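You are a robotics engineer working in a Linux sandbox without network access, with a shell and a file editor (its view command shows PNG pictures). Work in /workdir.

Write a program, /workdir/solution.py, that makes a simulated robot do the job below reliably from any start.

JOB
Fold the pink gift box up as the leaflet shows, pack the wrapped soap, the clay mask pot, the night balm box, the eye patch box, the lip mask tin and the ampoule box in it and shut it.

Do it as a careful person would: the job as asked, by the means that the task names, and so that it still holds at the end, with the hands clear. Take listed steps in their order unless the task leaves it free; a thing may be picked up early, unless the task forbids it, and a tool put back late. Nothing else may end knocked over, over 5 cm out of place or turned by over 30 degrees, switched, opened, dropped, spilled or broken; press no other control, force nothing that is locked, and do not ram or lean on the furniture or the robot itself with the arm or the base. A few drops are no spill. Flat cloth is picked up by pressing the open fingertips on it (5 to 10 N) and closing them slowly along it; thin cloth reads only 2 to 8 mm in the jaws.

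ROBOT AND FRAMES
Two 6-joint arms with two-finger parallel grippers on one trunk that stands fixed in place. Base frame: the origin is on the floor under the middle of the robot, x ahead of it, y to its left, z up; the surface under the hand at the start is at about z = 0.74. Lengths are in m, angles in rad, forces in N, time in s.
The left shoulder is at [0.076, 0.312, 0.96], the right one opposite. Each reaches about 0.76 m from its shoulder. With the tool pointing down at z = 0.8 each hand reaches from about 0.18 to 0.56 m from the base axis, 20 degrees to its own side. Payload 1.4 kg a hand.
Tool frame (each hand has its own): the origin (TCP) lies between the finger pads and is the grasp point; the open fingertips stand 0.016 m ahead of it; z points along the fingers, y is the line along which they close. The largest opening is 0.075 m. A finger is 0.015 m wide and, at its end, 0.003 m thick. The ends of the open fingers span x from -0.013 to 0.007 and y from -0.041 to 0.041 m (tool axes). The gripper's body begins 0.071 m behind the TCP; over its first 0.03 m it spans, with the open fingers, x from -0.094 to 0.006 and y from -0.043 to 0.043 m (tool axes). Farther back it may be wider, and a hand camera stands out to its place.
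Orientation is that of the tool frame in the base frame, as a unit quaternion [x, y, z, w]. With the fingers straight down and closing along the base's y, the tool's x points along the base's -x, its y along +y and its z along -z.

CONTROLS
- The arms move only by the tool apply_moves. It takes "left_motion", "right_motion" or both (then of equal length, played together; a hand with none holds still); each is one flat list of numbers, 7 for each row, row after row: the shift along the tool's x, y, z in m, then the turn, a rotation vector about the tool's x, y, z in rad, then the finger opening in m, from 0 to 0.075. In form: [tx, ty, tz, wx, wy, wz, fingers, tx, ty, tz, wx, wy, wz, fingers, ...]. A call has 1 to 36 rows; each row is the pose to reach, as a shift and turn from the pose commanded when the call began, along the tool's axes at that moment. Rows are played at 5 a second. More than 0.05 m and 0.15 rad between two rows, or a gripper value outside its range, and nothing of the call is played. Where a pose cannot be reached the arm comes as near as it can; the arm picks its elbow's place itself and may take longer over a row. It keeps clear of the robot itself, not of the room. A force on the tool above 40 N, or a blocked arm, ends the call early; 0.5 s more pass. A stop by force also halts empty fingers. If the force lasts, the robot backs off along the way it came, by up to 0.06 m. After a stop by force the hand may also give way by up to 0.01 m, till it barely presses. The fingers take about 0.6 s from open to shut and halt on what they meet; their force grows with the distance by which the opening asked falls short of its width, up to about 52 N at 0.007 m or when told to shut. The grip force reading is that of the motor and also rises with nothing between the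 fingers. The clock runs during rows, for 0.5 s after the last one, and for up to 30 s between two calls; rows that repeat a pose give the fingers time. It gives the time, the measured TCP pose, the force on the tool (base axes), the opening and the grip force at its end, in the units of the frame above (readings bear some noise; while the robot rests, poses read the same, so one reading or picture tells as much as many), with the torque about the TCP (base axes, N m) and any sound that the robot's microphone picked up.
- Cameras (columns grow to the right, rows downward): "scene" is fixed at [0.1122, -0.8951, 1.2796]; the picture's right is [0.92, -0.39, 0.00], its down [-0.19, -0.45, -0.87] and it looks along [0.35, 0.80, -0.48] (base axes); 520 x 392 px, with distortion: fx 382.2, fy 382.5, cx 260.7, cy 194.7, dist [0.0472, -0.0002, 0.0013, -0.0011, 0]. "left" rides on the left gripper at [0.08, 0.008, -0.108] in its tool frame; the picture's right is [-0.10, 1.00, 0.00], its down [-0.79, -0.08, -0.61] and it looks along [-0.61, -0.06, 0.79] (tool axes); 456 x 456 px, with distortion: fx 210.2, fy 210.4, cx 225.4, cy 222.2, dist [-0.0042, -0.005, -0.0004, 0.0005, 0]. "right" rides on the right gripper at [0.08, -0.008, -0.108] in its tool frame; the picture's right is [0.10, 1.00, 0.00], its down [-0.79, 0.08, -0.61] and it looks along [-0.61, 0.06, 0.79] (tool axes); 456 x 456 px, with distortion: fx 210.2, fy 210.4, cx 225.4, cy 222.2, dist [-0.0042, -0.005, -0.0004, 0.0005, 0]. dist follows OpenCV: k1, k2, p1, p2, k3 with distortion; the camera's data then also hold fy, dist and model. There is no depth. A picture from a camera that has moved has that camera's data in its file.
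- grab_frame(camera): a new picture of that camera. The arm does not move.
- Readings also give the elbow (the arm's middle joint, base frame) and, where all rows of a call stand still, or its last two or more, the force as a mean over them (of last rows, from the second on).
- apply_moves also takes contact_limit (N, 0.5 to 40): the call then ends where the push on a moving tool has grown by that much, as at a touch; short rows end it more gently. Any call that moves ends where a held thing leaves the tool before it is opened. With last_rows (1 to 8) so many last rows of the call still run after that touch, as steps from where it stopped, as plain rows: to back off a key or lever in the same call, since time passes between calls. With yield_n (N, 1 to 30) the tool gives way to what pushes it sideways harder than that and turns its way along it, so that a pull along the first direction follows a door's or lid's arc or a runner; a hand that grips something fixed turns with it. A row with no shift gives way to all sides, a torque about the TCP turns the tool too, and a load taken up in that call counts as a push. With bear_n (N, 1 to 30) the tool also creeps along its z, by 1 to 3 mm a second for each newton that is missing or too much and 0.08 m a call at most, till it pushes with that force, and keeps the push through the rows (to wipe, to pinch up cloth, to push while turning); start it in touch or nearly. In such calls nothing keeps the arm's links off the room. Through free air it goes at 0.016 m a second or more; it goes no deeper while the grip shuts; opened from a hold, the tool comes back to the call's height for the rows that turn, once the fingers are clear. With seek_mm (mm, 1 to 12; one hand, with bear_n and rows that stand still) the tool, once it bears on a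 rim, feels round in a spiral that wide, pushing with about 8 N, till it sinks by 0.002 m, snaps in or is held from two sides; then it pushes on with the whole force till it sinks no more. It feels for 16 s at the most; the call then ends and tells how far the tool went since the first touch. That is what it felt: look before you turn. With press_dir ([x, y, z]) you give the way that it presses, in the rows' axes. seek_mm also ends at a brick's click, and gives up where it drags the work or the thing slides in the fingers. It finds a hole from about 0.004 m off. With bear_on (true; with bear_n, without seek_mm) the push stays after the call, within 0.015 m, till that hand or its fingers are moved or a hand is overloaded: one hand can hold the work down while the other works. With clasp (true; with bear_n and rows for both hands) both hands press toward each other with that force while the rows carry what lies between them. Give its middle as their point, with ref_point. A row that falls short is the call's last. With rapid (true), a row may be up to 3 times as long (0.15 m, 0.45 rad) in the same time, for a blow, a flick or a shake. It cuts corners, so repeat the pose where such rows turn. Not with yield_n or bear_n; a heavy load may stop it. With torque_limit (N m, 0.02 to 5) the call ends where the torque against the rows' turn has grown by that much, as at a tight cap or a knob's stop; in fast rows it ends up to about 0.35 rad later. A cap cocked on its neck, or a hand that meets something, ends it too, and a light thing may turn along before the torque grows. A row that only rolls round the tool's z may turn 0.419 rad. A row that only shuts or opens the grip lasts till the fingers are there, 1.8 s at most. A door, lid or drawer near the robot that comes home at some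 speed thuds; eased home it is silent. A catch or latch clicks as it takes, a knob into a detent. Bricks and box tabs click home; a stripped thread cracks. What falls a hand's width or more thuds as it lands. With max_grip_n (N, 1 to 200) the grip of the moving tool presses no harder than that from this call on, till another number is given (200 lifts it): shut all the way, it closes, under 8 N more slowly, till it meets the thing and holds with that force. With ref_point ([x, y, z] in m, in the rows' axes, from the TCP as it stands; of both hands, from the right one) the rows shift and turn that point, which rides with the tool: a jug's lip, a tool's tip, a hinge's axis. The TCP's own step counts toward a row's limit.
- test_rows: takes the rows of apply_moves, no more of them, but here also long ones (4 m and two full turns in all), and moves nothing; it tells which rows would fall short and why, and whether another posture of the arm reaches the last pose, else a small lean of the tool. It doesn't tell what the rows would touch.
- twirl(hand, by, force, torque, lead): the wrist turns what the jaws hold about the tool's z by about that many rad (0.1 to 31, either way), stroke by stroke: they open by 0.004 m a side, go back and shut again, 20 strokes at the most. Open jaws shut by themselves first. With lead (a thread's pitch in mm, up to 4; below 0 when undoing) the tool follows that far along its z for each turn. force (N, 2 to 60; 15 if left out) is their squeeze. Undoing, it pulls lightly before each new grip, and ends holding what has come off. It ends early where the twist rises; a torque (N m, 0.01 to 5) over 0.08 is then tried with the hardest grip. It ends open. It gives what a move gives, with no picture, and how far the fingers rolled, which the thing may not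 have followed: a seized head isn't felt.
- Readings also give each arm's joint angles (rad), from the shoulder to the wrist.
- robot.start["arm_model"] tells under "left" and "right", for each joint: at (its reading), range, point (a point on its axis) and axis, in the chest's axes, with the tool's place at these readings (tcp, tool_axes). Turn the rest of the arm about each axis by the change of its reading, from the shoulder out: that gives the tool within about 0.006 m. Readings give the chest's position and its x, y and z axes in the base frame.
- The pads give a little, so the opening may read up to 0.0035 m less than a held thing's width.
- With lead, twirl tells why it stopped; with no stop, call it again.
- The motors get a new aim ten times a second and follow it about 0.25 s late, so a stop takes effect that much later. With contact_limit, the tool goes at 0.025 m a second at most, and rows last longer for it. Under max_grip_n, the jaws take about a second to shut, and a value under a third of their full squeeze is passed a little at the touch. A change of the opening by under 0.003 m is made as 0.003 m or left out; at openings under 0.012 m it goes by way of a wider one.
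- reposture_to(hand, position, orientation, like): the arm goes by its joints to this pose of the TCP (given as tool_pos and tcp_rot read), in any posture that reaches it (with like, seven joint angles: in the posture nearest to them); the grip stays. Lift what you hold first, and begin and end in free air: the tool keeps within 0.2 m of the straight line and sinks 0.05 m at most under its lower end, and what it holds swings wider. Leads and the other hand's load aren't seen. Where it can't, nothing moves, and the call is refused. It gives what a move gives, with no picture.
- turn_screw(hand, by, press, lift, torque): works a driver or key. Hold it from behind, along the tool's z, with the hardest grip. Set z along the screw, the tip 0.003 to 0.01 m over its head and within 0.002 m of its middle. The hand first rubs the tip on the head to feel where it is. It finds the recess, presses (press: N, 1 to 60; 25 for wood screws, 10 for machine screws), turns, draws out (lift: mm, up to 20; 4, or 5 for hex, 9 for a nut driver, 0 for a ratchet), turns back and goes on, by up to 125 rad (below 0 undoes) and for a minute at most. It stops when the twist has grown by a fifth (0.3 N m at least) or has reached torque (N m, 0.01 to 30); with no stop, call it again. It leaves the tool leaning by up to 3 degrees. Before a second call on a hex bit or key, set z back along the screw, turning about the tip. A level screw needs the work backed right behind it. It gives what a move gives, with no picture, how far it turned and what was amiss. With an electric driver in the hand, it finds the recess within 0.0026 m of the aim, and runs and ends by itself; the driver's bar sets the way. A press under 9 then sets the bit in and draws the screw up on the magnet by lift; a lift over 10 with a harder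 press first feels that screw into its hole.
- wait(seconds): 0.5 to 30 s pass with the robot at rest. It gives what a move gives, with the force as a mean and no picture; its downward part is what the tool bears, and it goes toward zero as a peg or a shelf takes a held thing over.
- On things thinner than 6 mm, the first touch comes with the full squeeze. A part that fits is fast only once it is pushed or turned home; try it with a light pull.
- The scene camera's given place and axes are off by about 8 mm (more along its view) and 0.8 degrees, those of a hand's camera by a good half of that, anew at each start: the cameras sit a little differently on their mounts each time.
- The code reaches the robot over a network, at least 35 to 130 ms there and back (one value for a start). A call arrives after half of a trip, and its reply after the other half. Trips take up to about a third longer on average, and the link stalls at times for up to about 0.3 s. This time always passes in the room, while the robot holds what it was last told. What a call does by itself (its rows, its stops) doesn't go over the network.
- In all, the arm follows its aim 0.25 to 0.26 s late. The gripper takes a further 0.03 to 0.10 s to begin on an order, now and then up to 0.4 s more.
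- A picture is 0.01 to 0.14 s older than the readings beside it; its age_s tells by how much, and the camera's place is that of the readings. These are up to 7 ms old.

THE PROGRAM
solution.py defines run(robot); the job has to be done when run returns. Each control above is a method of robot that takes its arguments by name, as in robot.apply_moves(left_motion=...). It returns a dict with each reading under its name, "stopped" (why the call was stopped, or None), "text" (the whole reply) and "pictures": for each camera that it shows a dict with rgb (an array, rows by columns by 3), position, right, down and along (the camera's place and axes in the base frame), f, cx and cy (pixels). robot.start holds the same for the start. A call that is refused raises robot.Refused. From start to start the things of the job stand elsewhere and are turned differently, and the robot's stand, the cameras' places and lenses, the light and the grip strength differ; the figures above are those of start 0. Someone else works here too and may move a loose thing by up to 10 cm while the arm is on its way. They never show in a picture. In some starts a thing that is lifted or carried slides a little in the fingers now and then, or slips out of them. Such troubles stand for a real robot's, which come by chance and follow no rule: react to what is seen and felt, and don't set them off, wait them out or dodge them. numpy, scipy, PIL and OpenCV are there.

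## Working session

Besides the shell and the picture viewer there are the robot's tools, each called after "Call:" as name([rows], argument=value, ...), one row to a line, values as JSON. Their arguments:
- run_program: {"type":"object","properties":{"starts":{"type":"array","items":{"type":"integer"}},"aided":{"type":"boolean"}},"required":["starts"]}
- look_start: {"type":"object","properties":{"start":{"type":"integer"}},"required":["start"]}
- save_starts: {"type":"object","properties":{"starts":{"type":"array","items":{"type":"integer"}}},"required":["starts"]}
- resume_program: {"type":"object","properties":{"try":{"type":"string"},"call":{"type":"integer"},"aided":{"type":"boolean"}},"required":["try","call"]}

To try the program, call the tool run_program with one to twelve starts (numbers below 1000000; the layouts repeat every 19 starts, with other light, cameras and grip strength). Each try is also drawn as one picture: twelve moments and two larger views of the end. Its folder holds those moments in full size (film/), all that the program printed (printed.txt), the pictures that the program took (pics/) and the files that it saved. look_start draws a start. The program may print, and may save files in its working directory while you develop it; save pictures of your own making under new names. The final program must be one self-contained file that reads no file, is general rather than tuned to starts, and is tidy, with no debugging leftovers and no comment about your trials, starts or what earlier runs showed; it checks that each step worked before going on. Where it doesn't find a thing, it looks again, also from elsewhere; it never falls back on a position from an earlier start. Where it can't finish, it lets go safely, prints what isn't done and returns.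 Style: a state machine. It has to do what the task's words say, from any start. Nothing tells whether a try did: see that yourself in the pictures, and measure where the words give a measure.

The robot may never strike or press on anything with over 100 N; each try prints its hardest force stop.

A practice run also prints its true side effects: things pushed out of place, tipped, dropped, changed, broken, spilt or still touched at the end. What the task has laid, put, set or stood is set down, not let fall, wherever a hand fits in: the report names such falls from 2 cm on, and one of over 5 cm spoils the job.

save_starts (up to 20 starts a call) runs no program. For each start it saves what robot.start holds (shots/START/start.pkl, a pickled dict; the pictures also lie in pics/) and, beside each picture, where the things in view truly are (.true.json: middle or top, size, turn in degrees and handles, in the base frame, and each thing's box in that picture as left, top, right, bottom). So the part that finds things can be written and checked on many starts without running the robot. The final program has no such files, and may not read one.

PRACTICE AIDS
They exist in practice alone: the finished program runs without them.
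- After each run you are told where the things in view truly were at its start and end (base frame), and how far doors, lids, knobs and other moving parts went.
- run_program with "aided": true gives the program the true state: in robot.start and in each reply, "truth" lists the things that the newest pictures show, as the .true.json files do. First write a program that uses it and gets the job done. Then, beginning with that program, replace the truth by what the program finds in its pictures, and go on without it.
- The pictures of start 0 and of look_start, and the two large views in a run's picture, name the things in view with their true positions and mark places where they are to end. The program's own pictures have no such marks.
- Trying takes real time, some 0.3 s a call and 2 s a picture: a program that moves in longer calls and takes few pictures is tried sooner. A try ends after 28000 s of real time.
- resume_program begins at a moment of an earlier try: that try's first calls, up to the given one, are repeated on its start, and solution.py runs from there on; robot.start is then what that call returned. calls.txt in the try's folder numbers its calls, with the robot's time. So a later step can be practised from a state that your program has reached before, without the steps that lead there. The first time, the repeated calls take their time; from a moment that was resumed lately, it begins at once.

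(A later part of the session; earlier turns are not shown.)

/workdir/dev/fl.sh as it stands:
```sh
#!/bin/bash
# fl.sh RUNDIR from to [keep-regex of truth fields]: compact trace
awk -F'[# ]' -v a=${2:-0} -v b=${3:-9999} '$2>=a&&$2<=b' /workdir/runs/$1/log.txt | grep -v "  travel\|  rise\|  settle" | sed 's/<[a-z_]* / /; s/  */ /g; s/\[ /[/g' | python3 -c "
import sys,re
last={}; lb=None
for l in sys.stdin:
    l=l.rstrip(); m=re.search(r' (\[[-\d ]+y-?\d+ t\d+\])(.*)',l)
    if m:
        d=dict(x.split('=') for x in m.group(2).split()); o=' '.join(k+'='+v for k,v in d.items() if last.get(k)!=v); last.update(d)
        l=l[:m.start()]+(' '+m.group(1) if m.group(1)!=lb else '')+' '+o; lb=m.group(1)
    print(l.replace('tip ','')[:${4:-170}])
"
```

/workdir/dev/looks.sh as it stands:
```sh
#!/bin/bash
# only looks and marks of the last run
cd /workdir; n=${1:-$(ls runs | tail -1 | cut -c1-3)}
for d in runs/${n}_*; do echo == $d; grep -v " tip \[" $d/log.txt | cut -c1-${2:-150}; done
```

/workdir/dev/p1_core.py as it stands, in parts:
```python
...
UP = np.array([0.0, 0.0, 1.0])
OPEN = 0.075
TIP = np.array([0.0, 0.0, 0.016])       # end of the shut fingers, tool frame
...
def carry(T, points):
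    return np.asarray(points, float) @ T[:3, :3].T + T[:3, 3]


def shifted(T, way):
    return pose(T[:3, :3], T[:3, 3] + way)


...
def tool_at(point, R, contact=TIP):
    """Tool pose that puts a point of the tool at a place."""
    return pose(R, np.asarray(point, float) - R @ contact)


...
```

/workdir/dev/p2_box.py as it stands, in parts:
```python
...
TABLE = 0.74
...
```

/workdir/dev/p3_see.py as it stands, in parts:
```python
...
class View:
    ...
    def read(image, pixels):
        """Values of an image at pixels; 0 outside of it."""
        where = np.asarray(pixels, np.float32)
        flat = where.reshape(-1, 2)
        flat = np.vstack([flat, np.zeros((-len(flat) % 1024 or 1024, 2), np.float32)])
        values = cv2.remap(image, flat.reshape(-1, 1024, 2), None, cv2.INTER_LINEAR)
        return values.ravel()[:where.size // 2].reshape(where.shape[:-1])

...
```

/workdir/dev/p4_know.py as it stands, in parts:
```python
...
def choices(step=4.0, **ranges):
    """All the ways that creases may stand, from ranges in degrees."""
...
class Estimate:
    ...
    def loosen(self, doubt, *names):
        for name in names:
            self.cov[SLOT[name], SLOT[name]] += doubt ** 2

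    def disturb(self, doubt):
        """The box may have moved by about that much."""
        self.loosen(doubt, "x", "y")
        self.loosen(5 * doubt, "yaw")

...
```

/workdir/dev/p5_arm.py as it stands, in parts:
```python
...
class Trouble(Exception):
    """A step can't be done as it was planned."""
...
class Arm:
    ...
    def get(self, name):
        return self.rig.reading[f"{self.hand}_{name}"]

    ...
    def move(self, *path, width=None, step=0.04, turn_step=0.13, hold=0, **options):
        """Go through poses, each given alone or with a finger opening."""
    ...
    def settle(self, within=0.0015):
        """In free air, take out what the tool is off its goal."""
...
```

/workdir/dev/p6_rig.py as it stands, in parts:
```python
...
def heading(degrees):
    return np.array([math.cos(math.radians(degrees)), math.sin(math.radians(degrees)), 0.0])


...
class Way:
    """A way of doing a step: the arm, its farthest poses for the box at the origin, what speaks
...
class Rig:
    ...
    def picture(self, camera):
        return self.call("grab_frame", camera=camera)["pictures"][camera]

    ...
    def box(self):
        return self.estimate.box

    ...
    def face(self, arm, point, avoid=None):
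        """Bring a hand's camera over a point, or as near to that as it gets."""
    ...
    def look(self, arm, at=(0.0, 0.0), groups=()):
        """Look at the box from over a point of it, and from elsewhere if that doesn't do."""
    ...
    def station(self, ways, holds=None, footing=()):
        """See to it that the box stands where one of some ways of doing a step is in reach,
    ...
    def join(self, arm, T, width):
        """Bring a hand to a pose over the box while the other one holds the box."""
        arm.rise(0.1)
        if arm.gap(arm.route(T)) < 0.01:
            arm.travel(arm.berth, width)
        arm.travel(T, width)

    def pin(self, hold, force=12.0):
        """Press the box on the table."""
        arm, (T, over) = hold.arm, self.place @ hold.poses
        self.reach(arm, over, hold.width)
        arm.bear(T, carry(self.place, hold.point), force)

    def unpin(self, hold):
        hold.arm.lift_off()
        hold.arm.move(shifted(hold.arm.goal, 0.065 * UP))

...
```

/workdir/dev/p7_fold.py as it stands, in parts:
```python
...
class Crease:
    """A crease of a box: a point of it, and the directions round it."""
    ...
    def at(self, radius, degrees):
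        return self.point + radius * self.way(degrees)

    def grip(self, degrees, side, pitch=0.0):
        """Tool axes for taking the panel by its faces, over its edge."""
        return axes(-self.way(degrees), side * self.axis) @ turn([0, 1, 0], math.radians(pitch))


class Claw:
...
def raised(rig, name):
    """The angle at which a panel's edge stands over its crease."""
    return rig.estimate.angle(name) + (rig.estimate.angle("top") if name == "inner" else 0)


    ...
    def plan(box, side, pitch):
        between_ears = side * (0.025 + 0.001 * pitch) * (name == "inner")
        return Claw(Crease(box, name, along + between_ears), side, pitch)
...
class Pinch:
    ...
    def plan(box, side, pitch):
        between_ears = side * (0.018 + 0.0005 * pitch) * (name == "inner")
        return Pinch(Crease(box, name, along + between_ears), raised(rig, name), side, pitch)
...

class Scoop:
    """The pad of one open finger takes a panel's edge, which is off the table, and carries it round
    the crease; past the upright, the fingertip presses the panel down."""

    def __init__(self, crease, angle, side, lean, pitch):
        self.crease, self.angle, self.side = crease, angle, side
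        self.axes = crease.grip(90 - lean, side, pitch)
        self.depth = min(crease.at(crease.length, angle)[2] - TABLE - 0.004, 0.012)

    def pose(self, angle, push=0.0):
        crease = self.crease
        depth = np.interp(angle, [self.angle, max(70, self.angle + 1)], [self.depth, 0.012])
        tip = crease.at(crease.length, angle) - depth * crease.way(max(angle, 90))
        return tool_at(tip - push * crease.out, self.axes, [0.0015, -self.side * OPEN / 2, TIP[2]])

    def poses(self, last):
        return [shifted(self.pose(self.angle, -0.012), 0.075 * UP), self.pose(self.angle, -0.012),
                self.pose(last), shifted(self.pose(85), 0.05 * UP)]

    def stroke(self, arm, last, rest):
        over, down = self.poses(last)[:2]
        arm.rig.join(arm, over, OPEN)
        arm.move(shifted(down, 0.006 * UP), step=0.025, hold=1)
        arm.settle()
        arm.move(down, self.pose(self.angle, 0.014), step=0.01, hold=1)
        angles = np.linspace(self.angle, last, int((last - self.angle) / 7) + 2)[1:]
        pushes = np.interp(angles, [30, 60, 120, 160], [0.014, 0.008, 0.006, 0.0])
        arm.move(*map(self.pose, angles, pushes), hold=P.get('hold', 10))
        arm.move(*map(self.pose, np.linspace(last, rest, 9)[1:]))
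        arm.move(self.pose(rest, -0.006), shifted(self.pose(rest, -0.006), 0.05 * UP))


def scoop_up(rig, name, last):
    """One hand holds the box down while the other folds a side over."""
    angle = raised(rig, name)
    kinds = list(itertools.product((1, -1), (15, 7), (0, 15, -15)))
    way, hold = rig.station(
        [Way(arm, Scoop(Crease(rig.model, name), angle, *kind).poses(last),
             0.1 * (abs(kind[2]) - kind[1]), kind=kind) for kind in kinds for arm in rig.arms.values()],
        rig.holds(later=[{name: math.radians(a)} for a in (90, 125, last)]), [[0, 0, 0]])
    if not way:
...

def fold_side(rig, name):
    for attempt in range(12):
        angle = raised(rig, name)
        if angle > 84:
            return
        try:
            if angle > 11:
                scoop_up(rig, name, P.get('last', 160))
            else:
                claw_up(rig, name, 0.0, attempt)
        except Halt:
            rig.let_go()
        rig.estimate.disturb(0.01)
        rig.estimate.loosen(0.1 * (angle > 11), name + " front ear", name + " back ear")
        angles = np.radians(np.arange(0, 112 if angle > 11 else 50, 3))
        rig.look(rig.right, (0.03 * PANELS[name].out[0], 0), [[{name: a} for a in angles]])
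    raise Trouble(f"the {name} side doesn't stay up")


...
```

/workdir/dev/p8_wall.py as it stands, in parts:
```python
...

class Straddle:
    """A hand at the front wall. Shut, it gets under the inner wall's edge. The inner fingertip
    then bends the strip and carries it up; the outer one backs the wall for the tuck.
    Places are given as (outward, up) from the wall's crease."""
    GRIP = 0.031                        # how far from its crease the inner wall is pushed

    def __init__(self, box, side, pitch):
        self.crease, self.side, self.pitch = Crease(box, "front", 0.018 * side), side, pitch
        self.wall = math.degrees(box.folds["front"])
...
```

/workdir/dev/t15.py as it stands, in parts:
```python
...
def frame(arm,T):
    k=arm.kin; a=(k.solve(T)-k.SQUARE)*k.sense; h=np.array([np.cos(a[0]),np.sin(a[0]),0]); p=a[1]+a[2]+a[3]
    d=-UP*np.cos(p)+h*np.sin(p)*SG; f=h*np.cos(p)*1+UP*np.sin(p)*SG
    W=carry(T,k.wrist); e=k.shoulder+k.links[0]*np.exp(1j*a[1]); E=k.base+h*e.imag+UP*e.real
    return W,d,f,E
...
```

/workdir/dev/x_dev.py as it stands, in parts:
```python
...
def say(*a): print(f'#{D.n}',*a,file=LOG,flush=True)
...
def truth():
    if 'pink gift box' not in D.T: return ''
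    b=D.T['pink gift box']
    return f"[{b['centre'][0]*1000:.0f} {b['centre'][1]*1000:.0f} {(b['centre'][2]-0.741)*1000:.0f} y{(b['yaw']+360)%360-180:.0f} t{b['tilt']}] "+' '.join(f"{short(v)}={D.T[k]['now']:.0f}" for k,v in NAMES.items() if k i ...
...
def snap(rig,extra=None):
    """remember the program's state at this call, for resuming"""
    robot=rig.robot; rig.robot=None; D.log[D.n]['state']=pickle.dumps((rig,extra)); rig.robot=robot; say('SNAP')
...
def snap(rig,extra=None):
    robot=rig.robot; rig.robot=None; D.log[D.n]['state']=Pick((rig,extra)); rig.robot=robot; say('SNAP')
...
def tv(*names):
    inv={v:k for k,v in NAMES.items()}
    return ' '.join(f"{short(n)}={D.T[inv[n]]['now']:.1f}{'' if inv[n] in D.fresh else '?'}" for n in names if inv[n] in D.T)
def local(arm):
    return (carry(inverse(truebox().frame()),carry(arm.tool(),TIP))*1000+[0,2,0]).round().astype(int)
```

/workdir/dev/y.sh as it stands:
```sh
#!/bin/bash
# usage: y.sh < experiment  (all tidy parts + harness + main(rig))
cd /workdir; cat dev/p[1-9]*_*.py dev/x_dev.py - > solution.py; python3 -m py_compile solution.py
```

```bash
cd /workdir; dev/looks.sh 042 150| sed 's/LOOK //; s/True //; s/\. / /g; s/  */ /g'
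```

```text
== runs/042_start5
#285 good 0.55 at 0.405 -0.209 -2 err [1 0 0.1] near 90/90 far 88/86 inner 4/1 nfe 79/78 ffe 80/79 nbe 78/79? fbe 78/79 0.5s
#303 good 0.55 at 0.404 -0.209 -2 err [-1.1 -0.2 0.2] near 90/90 far 88/86 inner 16/14 nfe 79/78 ffe 80/78 nbe 78/79? fbe 78/78 0.4s
#307 good 0.51 at 0.410 -0.211 -2 err [ 5.2 -2 -0.1] near 90/90 far 89/86? inner 15/14 nfe 79/78 ffe 80/78 nbe 78/79 fbe 78/78? 0.2s
#307 WAY left (-1, -24) [ 0 -0.055 0.741]
#307 SNAP
#314 S [-12 194 18] w 0 g 38 [ 0 -1 3.] front=0.1 top=0.3 inner=14.4 near=89.7 far=85.5 nfe=78.0? ffe=77.9? [405 -207 0 y-2 t0
#315 S [-12 194 9] w 0 g 38 [ 0 -0 3.] front=0.1 top=0.3 inner=14.4 near=89.7 far=85.5 nfe=78.0? ffe=77.9? [405 -207 0 y-2 t0
#316 S [-14 180 7] w 0 g 38 [-8 18 17.] front=0.0 top=-0.7 inner=11.7 near=89.7 far=85.5 nfe=78.0? ffe=77.9? [405 -207 0 y-2 t0
#317 S [-14 178 9] w 0 g 38 [-2 15 6.] front=0.0 top=-0.8 inner=11.8 near=89.6 far=85.5 nfe=78.0? ffe=77.9? [405 -207 0 y-2 t0
#318 S [-13 179 9] w 0 g 38 [-1 16 -0.] front=0.0 top=-0.8 inner=12.0 near=89.6 far=85.5 nfe=78.0? ffe=77.9? [405 -208 0 y-2 t0
#319 S [-13 185 13] w 19 g 0 [-2 18 5.] front=-0.0 top=0.7 inner=22.4 near=89.6 far=85.5 nfe=78.0? ffe=77.9? [405 -217 0 y-2 t0
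#320 S [-16 187 19] w 38 g 0 [-2 22 10.] front=-0.1 top=1.8 inner=34.6 near=89.6 far=85.5 nfe=78.0? ffe=77.9? [406 -224 0 y-3 t0
#321 S [-11 145 43] w 45 g 0 [-3 6 2.] front=14.1 top=17.9 inner=72.1 near=89.6? far=85.5? nfe=77.9 ffe=77.8 [406 -225 0 y-3 t0
#322 S [-11 124 51] w 45 g 0 [-4 6 2.] front=30.5 top=17.9 inner=81.6 near=89.6? far=85.5? nfe=78.9 ffe=77.8 [406 -224 0 y-3 t0
#323 S [-11 105 55] w 45 g 0 [-4 6 2.] front=47.3 top=17.3 inner=84.8 near=89.6? far=85.5? nfe=81.3 ffe=80.3 [406 -224 0 y-3 t0
#324 S [-10 86 54] w 42 g 0 [-4 5 4.] front=64.9 top=16.1 inner=88.7 near=89.6? far=85.5? nfe=92.7 ffe=96.2 [406 -224 0 y-3 t0
#325 S [-10 70 50] w 39 g 0 [-3 5 5.] front=80.1 top=15.2 inner=88.5 near=89.6? far=85.5? nfe=110.6 ffe=115.5 [406 -224 0 y-3 t0
#326 S [-9 66 50] w 36 g 2 [-5 5 5.] front=85.2 top=14.2 inner=88.7 near=89.6? far=85.5? nfe=89.1 ffe=120.5 [406 -224 0 y-3 t0
#327 S [-9 64 50] w 32 g 2 [-4 7 9.] front=90.8 top=13.5 inner=89.7 near=89.6? far=85.5? nfe=97.7 ffe=125.6 [406 -224 0 y-3 t0
#328 S [-9 64 50] w 30 g 10 [-5 9 14.] front=91.1 top=11.4 inner=91.8 near=89.6? far=85.5? nfe=103.9 ffe=125.6 [406 -224 0 y-3 t0
#329 S [-9 65 49] w 28 g 28 [-6 10 18.] front=91.1 top=6.2 inner=97.4 near=89.6? far=85.5? nfe=103.6 ffe=124.5 [406 -224 0 y-3 t0
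#330 S [-9 65 50] w 27 g 26 [-7 11 21.] front=91.1 top=4.8 inner=99.1 near=89.6? far=85.5? nfe=103.3 ffe=123.7 [406 -224 0 y-3 t0
#331 S [-9 65 50] w 26 g 27 [-5 9 23.] front=91.0 top=4.3 inner=99.9 near=89.6? far=85.5? nfe=103.0 ffe=123.0 [406 -224 0 y-3 t0
#332 S [-8 66 51] w 25 g 29 [-5 6 25.] front=91.0 top=4.0 inner=100.4 near=89.6? far=85.5? nfe=102.9 ffe=122.4 [406 -224 0 y-3 t0
#333 S [-7 69 50] w 24 g 26 [-5 3 25.] front=91.0 top=4.0 inner=100.6 near=89.6? far=85.5? nfe=102.8 ffe=122.1 [406 -224 0 y-3 t0
#334 S [-7 69 51] w 24 g 29 [-5 5 26.] front=91.0 top=2.6 inner=102.6 near=89.6? far=85.5? nfe=102.1 ffe=120.5 [406 -224 0 y-3 t0
#335 S [-7 71 50] w 30 g 0 [-4 2 26.] front=90.9 top=11.2 inner=94.2 near=89.6? far=85.5? nfe=99.6 ffe=120.4 [406 -224 0 y-3 t0
#336 S [-10 82 87] w 30 g 0 [-2 4 -0.] front=68.0 top=7.5 inner=69.7 near=89.6? far=85.5? nfe=87.3 ffe=87.2 [406 -224 0 y-3 t0
#343 SNAP
```

```bash
cd /workdir
python3 - <<'E'
s=open('dev/p7_fold.py').read()
a=s.index('class Scoop'); b=s.index('def fold_side')
s=s[:a]+'''class Scoop:
    """The pad of one open finger takes a panel's edge, which is off the table, and carries it round
    the crease; past the upright, the fingertip presses the panel down."""

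    def __init__(self, crease, angle, last, side, lean, pitch):
        self.crease, self.side, self.axes = crease, side, crease.grip(90 - lean, side, pitch)
        self.first, self.last = angle, last
        self.depth = min(crease.at(crease.length, angle)[2] - TABLE - 0.004, 0.012)

    def tip_at(self, point):
        return tool_at(point, self.axes, [0.0015, -self.side * OPEN / 2, TIP[2]])

    def pose(self, angle, push=0.0):
        crease = self.crease
        depth = np.interp(angle, [self.first, max(70, self.first + 1)], [self.depth, 0.012])
        return self.tip_at(crease.at(crease.length, angle) - depth * crease.way(max(angle, 90))
                           - push * crease.out)

    def approach(self):
        return [shifted(self.pose(self.first, -0.012), z * UP) for z in (0.075, 0.006, 0.0)]

    def path(self):
        angles = np.linspace(self.first, self.last, int((self.last - self.first) / 7) + 2)
        pushes = np.interp(angles, [30, 60, 120, 160], [0.014, 0.008, 0.006, 0.0])
        return list(map(self.pose, angles, pushes))

    def retreat(self):
        """Let the panel come back to where it stays."""
        return [*map(self.pose, np.linspace(self.last, 88, 9)[1:]), self.pose(88, -0.006),
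                shifted(self.pose(88, -0.006), 0.05 * UP)]

    def poses(self):
        return self.approach()[::2] + self.path()[::-5] + self.retreat()[-1:]

    def stroke(self, arm):
        over, near, down = self.approach()
        arm.rig.join(arm, over, OPEN)
        arm.move(near, step=0.025, hold=1)
        arm.settle()
        arm.move(down, self.path()[0], step=0.01, hold=1)
        arm.move(*self.path(), hold=10)
        arm.move(*self.retreat())


def held_stroke(rig, what, plan, kinds, holds, force=16.0):
    """One hand holds the box down while the other makes a stroke. plan gives the stroke for a box
    and a kind; kinds tells what speaks against each."""
    way, hold = rig.station([Way(arm, plan(rig.model, *kind).poses(), cost, kind=kind)
                             for kind, cost in kinds.items() for arm in rig.arms.values()],
                            holds, [[0, 0, 0]])
    if not way:
        raise Trouble(f"there is no room to reach the {what}")
    rig.pin(hold, force)
    plan(rig.box, *way.kind).stroke(way.arm)
    rig.unpin(hold)
    return way.arm


def kinds_of(leans, pitches):
    """Ways to hold a hand at a crease, the first lean and no pitch being the best."""
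    return {(side, lean, pitch): 0.1 * (abs(lean - leans[0]) + abs(pitch))
            for side in (1, -1) for lean in leans for pitch in pitches}


def scoop_up(rig, name, last):
    held_stroke(rig, name + " side",
                lambda box, *kind: Scoop(Crease(box, name), raised(rig, name), last, *kind),
                kinds_of((15, 7), (0, 15, -15)),
                rig.holds(later=[{name: math.radians(a)} for a in (90, 125, last)]))


'''+s[b:]
s=s.replace("P.get('last', 160)","P.get('last', 172)")
open('dev/p7_fold.py','w').write(s)
s=open('dev/p8_wall.py').read()
a=s.index('class Straddle')
s=s[:a]+'''def strip(wall, bend, radius):
    """A place on the inner wall, as (outward, up) from the front wall's crease, for an angle of
    the front wall and of the inner wall against it."""
    return (0.056 * heading(wall) + radius * heading(wall + bend))[:2]


class Curl(Scoop):
    """A scoop that bends the inner wall over. The fingertip then carries it on, and so the front
    wall comes off the table."""

    def __init__(self, box, angle, side, lean, pitch):
        along = side * (0.02 + 0.0005 * pitch)
        super().__init__(Crease(box, "inner", along), angle, 108, side, lean, pitch)
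        self.wall = Crease(box, "front", along)

    def carrying(self, wall, bend, off=0.0):
        out, up = strip(wall, bend, 0.038)
        return self.tip_at(self.wall.point + (out + off) * self.wall.out + up * UP)

    def path(self):
        return super().path() + [self.carrying(wall, bend, -0.004) for wall, bend in (
            (10, 110), (20, 106), (30, 102), (40, 98), (50, 93), (58, 88))]

    def retreat(self):
        end = self.carrying(30, 60, 0.012)
        return [self.carrying(50, 80), self.carrying(40, 70), end, shifted(end, 0.05 * UP)]


class Tuck:
    """The open hand leans over the front wall. The outer finger raises the wall and backs it,
    while the inner one folds the inner wall down over the ears."""

    def __init__(self, box, side, lean, pitch):
        self.crease = Crease(box, "front", side * (0.02 + 0.0005 * pitch))
        self.side, self.lean, self.pitch = side, lean, pitch
        self.first = math.degrees(box.folds["front"])

    def pose(self, outer, lean, width):
        """With the outer fingertip at a place, as (outward, up) from the crease."""
        point = self.crease.point + outer[0] * self.crease.out + outer[1] * UP
        return tool_at(point, self.crease.grip(90 - lean, self.side, self.pitch),
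                       [0.0015, -self.side * width / 2, TIP[2]]), width

    def approach(self):
        out, up = strip(self.first, 0, 0)
        return [self.pose((out + 0.018, max(up - 0.018, 0.011) + z), self.lean, OPEN)
                for z in (0.09, 0.0)]

    def raising(self):
        return [self.pose(0.043 * heading(wall), self.lean, OPEN)
                for wall in np.linspace(self.first, 97, 7)]

    def tucking(self, bend):
        inner = strip(91, bend, 0.034)
        outer = np.array([-0.003, np.interp(bend, [60, 90, 120, 150], [0.043, 0.036, 0.03, 0.023])])
        lean = math.degrees(math.atan2(inner[1] - outer[1], outer[0] - inner[0]))
        return self.pose(outer, np.clip(lean, 0, self.lean), float(np.linalg.norm(inner - outer)))

    def poses(self):
        return [T for T, _ in self.approach() + self.raising()[::6]
                + [self.tucking(bend) for bend in (110, 165)]] + [
                    shifted(self.tucking(165)[0], 0.06 * UP)]
'''
open('dev/p8_wall.py','w').write(s)
E
dev/y.sh <<'E'
RESUME=('042_start5',307)
def main(rig,extra):
    holds=rig.holds([('floor',-0.055)])
    arm=held_stroke(rig,'inner',lambda box,*k:Curl(box,raised(rig,'inner'),*k),kinds_of((15,7),(0,12,-12,24,-24)),holds)
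    rig.estimate.disturb(0.01); rig.estimate.loosen(0.1,'top')
    rig.look(arm,(0,0.08),[choices(6,front=(0,50),inner=(20,85))])
    snap(rig,1)
    def stroke(S,arm):
        def show(): say('S',local(arm),f"w {arm.get('gripper_width')*1000:.0f} g {arm.get('grip_force'):.0f}",np.round(arm.get('force')),tv('front','top','inner','near','far','near front ear','far front ear'),truth().split(']')[0])
        R=S.approach(); rig.join(arm,*R[0]); arm.move(R[1],step=0.02,hold=1); arm.settle(0.002); show()
        for r in S.raising(): arm.move(r,step=0.012); show()
        for d in (60,80,100,115,130,145,160,170,180):
            arm.move(S.tucking(d),step=0.008,max_grip_n=30); show()
        arm.move(width=0,hold=3); show()
        arm.move(width=0.03,hold=2,max_grip_n=200); show()
        arm.move(shifted(arm.goal,0.06*UP)); show()
    Tuck.stroke=stroke
    held_stroke(rig,'front',Tuck,kinds_of((45,),(0,12,-12,24,-24)),rig.holds([('floor',-0.055)]))
    rig.face(rig.right,carry(rig.box.frame(),[0,0.05,0])); rig.picture('right'); snap(rig,1)
E
```

```text
(no output)
```

Call:
resume_program(try="042_start5", call=307, aided=true)

```text
start 5: the program ran to its end; ended at 584 s after 69 calls; force stops 0; side effects: none; picture: runs/043_start5/film.png
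truly, at the start (base frame, m): pink gift box middle [0.446, -0.199, 0.741], turned 176.0 degrees; wrapped soap middle [0.505, 0.244, 0.755], turned -86.0 degrees; pink gift box inside top [0.446, -0.2, 0.742], turned 176.0 degrees; clay mask pot middle [0.52, 0.155, 0.755], turned -69.0 degrees; night balm box middle [0.599, 0.169, 0.755], turned -87.0 degrees; eye patch box middle [0.426, 0.231, 0.754], turned -77.0 degrees; lip mask tin middle [0.441, 0.142, 0.753], turned -90.0 degrees; ampoule box middle [0.584, 0.257, 0.753], turned -78.0 degrees; pink gift box right front ear middle [0.332, -0.089, 0.741], turned to -0.0 degrees (shut 90.0, open 0.0); pink gift box right side middle [0.324, -0.19, 0.741], turned to 0.0 degrees (shut 90.0, open 0.0); goods tray middle [0.512, 0.2, 0.747], turned -81.0 degrees; pink gift box inner wall middle [0.458, -0.042, 0.741], turned to -0.0 degrees (shut 90.0, open 0.0); pink gift box wall top middle [0.456, -0.07, 0.741], turned to -0.0 degrees (shut 90.0, open 0.0); pink gift box front wall middle [0.453, -0.099, 0.741], turned to -0.0 degrees (shut 90.0, open 0.0); pink gift box right back ear middle [0.317, -0.29, 0.741], turned to 0.0 degrees (shut 90.0, open 0.0); pink gift box back wall middle [0.438, -0.299, 0.741], turned to -0.0 degrees (shut 90.0, open 0.0)
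truly, at the end (base frame, m): pink gift box middle [0.404, -0.18, 0.741], turned 178.0 degrees; wrapped soap middle [0.505, 0.244, 0.755], turned -86.0 degrees; pink gift box inside top [0.404, -0.181, 0.742], turned 178.0 degrees; clay mask pot middle [0.52, 0.155, 0.755], turned -69.0 degrees; night balm box middle [0.599, 0.169, 0.755], turned -87.0 degrees; eye patch box middle [0.426, 0.231, 0.754], turned -77.0 degrees; lip mask tin middle [0.441, 0.142, 0.753], turned -90.0 degrees; ampoule box middle [0.584, 0.257, 0.753], turned -78.0 degrees; pink gift box left side middle [0.502, -0.183, 0.767], turned to 85.4 degrees (shut 90.0, open 0.0); pink gift box right side middle [0.307, -0.176, 0.767], turned to 89.2 degrees (shut 90.0, open 0.0); pink gift box left back ear middle [0.472, -0.26, 0.769], turned to 78.3 degrees (shut 90.0, open 0.0); pink gift box right back ear middle [0.332, -0.255, 0.767], turned to 78.9 degrees (shut 90.0, open 0.0); pink gift box left front ear middle [0.476, -0.104, 0.769], turned to 77.9 degrees (shut 90.0, open 0.0); pink gift box right front ear middle [0.339, -0.099, 0.767], turned to 78.0 degrees (shut 90.0, open 0.0); pink gift box back wall middle [0.4, -0.28, 0.741], turned to 0.0 degrees (shut 90.0, open 0.0); pink gift box front wall middle [0.407, -0.079, 0.741], turned to 0.0 degrees (shut 90.0, open 0.0)
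truly, parts that move: pink gift box right front ear turns from 90 (shut) to 0 (open) degrees: -0 at the start, -0 to 78.6 on the way, 78 at the end; pink gift box right side turns from 90 (shut) to 0 (open) degrees: 0 at the start, 0 to 89.8 on the way, 89.2 at the end; pink gift box inner wall turns from 90 (shut) to 0 (open) degrees: -0 at the start, -0 to 52.8 on the way, 38.9 at the end; pink gift box wall top turns from 90 (shut) to 0 (open) degrees: -0 at the start, -3.7 to 12.1 on the way, -0.1 at the end; pink gift box front wall turns from 90 (shut) to 0 (open) degrees: -0 at the start, -0.1 to 0.3 on the way, 0 at the end; pink gift box right back ear turns from 90 (shut) to 0 (open) degrees: 0 at the start, 0 to 79.8 on the way, 78.9 at the end; pink gift box back wall turns from 90 (shut) to 0 (open) degrees: -0 at the start, -0 to -0 on the way, 0 at the end; pink gift box left front ear turns from 90 (shut) to 0 (open) degrees: 78.9 at the start, 77.9 to 78.9 on the way, 77.9 at the end
```

```bash
cd /workdir; ls dev runs | head -150; dev/looks.sh 043; dev/fl.sh 043_start5 308 345
```

```text
dev:
an1.py
an2.py
base0.py
cl.py
e_scrape.py
fitk.py
fitk2.py
fl.sh
kin0.py
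last.sh
lib.py
looks.sh
mont.py
old_claw.py
p1_core.py
p2_box.py
p3_see.py
p4_know.py
p5_arm.py
p5_room.py
p6_rig.py
p7_fold.py
p8_wall.py
rect.py
show.py
t1.py
t10.py
t11.py
t12.py
t13.py
t14.py
t15.py
t16.py
t17.py
t18.py
t19.py
t2.py
t20.py
t3.py
t4.py
t5.py
t6.py
t7.py
t8.py
t9.py
tilt.py
top.py
tr.sh
x.sh
x_bot.py
x_dev.py
y.sh

runs:
002_start0
003_start0
003_start5
004_start0
005_start0
006_start0
007_start0
007_start18
007_start19
007_start37
007_start38
008_start0
008_start19
009_start0
009_start15
009_start19
009_start38
010_start0
010_start19
010_start38
011_start0
011_start19
011_start38
012_start0
012_start19
013_start0
013_start19
014_start0
014_start19
015_start0
016_start0
017_start0
017_start19
018_start0
018_start19
019_start0
019_start19
020_start0
020_start19
021_start19
022_start0
022_start14
022_start9
023_start0
023_start14
023_start9
024_start0
024_start14
024_start2
024_start9
025_start0
025_start14
025_start9
026_start0
026_start14
027_start0
027_start14
028_start0
028_start14
028_start5
029_start0
029_start14
029_start5
030_start0
030_start14
031_start0
031_start5
032_start0
032_start5
033_start0
034_start0
035_start0
036_start0
037_start0
038_start0
039_start0
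039_start5
039_start9
040_start5
041_start0
041_start9
042_start5
043_start5
== runs/043_start5
#325 LOOK good True 0.58 at 0.404 -0.206 -2 err [-0.7  2.9  0. ] near 89/89 far 89/86 inner 54/53 nfe 78/78 ffe 80/78? nbe 78/79 fbe 78/78 1.3s
#325 SNAP
#341 LOOK good True 0.46 at 0.408 -0.184 -2 err [ 4.1 -2.6 -0.2] near 89/89 far 89/85 inner 54/52 nfe 79/78 ffe 80/78 nbe 78/79 fbe 78/78? 0.4s
#350 S [ -2 121  39] w 75 g 0 [-2.  1.  3.] front=0.3 top=-3.7 inner=19.6 near=89.2? far=85.4? nfe=78.0 ffe=77.9 [404 -179 0 y-2 t0
#351 S [ 1 88 35] w 75 g 0 [-3.  5.  8.] front=-0.0 top=-0.1 inner=34.1 near=89.2? far=85.4? nfe=78.0 ffe=77.9 [404 -180 0 y-2 t0
#352 S [-1 88 39] w 75 g 0 [ 1. -0. -3.] front=0.0 top=-0.1 inner=37.0 near=89.2? far=85.4? nfe=78.0 ffe=77.9 [404 -180 0 y-2 t0
#353 S [-1 83 49] w 75 g 0 [ 0.  0. -4.] front=0.0 top=-0.1 inner=38.9 near=89.2? far=85.4? nfe=78.0 ffe=77.9 [404 -180 0 y-2 t0
#354 S [-2 75 58] w 75 g 0 [ 0.  1. -4.] front=0.0 top=-0.1 inner=38.9 near=89.2? far=85.4? nfe=78.0 ffe=77.9 [404 -180 0 y-2 t0
#355 S [-2 65 66] w 75 g 0 [ 1.  0. -3.] front=0.0 top=-0.1 inner=38.9 near=89.2? far=85.4? nfe=78.0 ffe=77.9 [404 -180 0 y-2 t0
#356 S [-1 52 73] w 75 g 0 [-3.  4.  2.] front=0.0 top=-0.1 inner=38.9 near=89.2? far=85.4? nfe=78.0 ffe=77.9 [404 -180 0 y-2 t0
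#357 S [-2 41 74] w 75 g 0 [-4.  4.  2.] front=0.0 top=-0.1 inner=38.9? near=89.2 far=85.4? nfe=78.0 ffe=77.9 [404 -180 0 y-2 t0
#358 S [-3 57 58] w 45 g 0 [-2.  2.  3.] front=0.0 top=-0.1 inner=38.9 near=89.2? far=85.4? nfe=78.0 ffe=77.9 [404 -180 0 y-2 t0
#359 S [ 0 49 58] w 40 g 0 [-4.  3.  2.] front=0.0 top=-0.1 inner=38.9 near=89.2? far=85.4? nfe=78.0 ffe=77.9 [404 -180 0 y-2 t0
#360 S [-1 50 47] w 35 g 0 [-4.  5.  2.] front=0.0 top=-0.1 inner=38.9 near=89.2? far=85.4? nfe=78.0 ffe=77.9 [404 -180 0 y-2 t0
#361 S [-1 54 40] w 30 g 0 [-4.  6.  2.] front=0.0 top=-0.1 inner=38.9 near=89.2? far=85.4? nfe=78.0 ffe=77.9 [404 -180 0 y-2 t0
#362 S [-1 56 34] w 24 g 0 [-5.  7.  0.] front=0.0 top=-0.1 inner=38.9 near=89.2? far=85.4? nfe=78.0 ffe=77.9 [404 -180 0 y-2 t0
#363 S [-1 59 30] w 18 g 0 [-4.  6.  0.] front=0.0 top=-0.1 inner=38.9 near=89.2? far=85.4? nfe=78.0 ffe=77.9 [404 -180 0 y-2 t0
#364 S [ 0 63 27] w 9 g 0 [-2.  3.  1.] front=0.0 top=-0.1 inner=38.9 near=89.2? far=85.4? nfe=78.0 ffe=77.9 [404 -180 0 y-2 t0
#365 S [-1 66 26] w 10 g 0 [-4.  6.  2.] front=0.0 top=-0.1 inner=38.9 near=89.2? far=85.4? nfe=78.0 ffe=77.9 [404 -180 0 y-2 t0
#366 S [ 0 67 26] w 4 g 0 [ 1. -2.  0.] front=0.0 top=-0.1 inner=38.9 near=89.2? far=85.4? nfe=78.0 ffe=77.9 [404 -180 0 y-2 t0
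#367 S [ 0 67 26] w 0 g 28 [-3.  4.  1.] front=0.0 top=-0.1 inner=38.9 near=89.2? far=85.4? nfe=78.0 ffe=77.9 [404 -180 0 y-2 t0
#368 S [ 0 66 26] w 30 g 0 [-1.  0. -1.] front=0.0 top=-0.1 inner=38.9 near=89.2? far=85.4? nfe=78.0 ffe=77.9 [404 -180 0 y-2 t0
#369 S [ 1 63 82] w 30 g 0 [ 1. -0. -1.] front=0.0 top=-0.1 inner=38.9? near=89.2 far=85.4? nfe=78.0 ffe=77.9 [404 -180 0 y-2 t0
#376 SNAP
#309 touch r [406 -266 12] err [-2 0 0] w 0.0 g 40 F [-1 0 2] [405 -207 0 y-2 t0] near=90 far=86 inner=14 nfe=78 nbe=79 fbe=78
#311 touch r [408 -266 4] err [0 0 1] w 0.0 g 39 F [-1 -1 5] 
#312 touch r [408 -266 3] err [0 0 3] w 0.0 g 39 F [-3 -1 9] 
#313 bear r [407 -267 1] err [6 17 12] w 0.0 g 39 F [1 -2 21] 
#315 stroke l [408 -53 22] err [-2 1 2] w 75.0 g 0 F [-1 1 3] ffe=78
#318 stroke l [406 -59 12] err [-2 21 -3] w 75.0 g 1 F [-6 11 12] 
#319 stroke l [409 -181 82] err [5 -3 1] w 75.0 g 0 F [0 2 1] near=89
#320 stroke l [414 -116 124] err [7 -4 -4] w 75.0 g 0 F [1 -1 -3] inner=53
#321 lift_off r [408 -265 12] err [1 2 -4] w 0.0 g 40 F [1 -1 -3] 
#322 unpin r [413 -265 77] err [5 2 -4] w 0.0 g 40 F [1 0 -2] 
#325 LOOK good True 0.58 at 0.404 -0.206 -2 err [-0.7 2.9 0. ] near 89/89 far 89/86 inner 54/53 nfe 78/78 ffe 80/78? nbe 78/79 fbe 78/78 1.3s
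#325 SNAP
#329 touch r [403 -203 11] err [-1 3 -1] w 75.0 g 0 F [-1 -1 2] 
#332 touch r [404 -207 3] err [0 -1 1] w 75.0 g 0 F [0 0 2] 
#333 touch r [404 -207 1] err [-1 -1 1] w 75.0 g 0 F [0 0 2] 
#334 touch r [404 -207 0] err [0 -1 2] w 75.0 g 0 F [-2 1 7] 
#335 bear r [403 -207 -1] err [9 -5 6] w 74.8 g 0 F [-5 1 16] 
#336 slide r [401 -171 0] err [5 -21 7] w 75.0 g 0 F [-2 -6 10] [404 -181 0 y-2 t0] far=85
#337 lift_off r [402 -171 11] err [1 0 -4] w 75.0 g 0 F [1 0 -3] [404 -179 0 y-2 t0] 
#341 LOOK good True 0.46 at 0.408 -0.184 -2 err [4.1 -2.6 -0.2] near 89/89 far 89/85 inner 54/52 nfe 79/78 ffe 80/78 nbe 78/79 fbe 78/78? 0.4s
#343 touch r [403 -238 11] err [-2 1 -2] w 0.0 g 35 F [-3 0 2] 
```

```bash
cd /workdir; wc -l dev/p*.py dev/x_dev.py solution.py; cat dev/y.sh
```

```text
   167 dev/p1_core.py
   122 dev/p2_box.py
   258 dev/p3_see.py
   170 dev/p4_know.py
   241 dev/p5_arm.py
    42 dev/p5_room.py
   248 dev/p6_rig.py
   308 dev/p7_fold.py
   122 dev/p8_wall.py
   115 dev/x_dev.py
  1812 solution.py
  3605 total
#!/bin/bash
# usage: y.sh < experiment  (all tidy parts + harness + main(rig))
cd /workdir; cat dev/p[1-9]*_*.py dev/x_dev.py - > solution.py; python3 -m py_compile solution.py
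```

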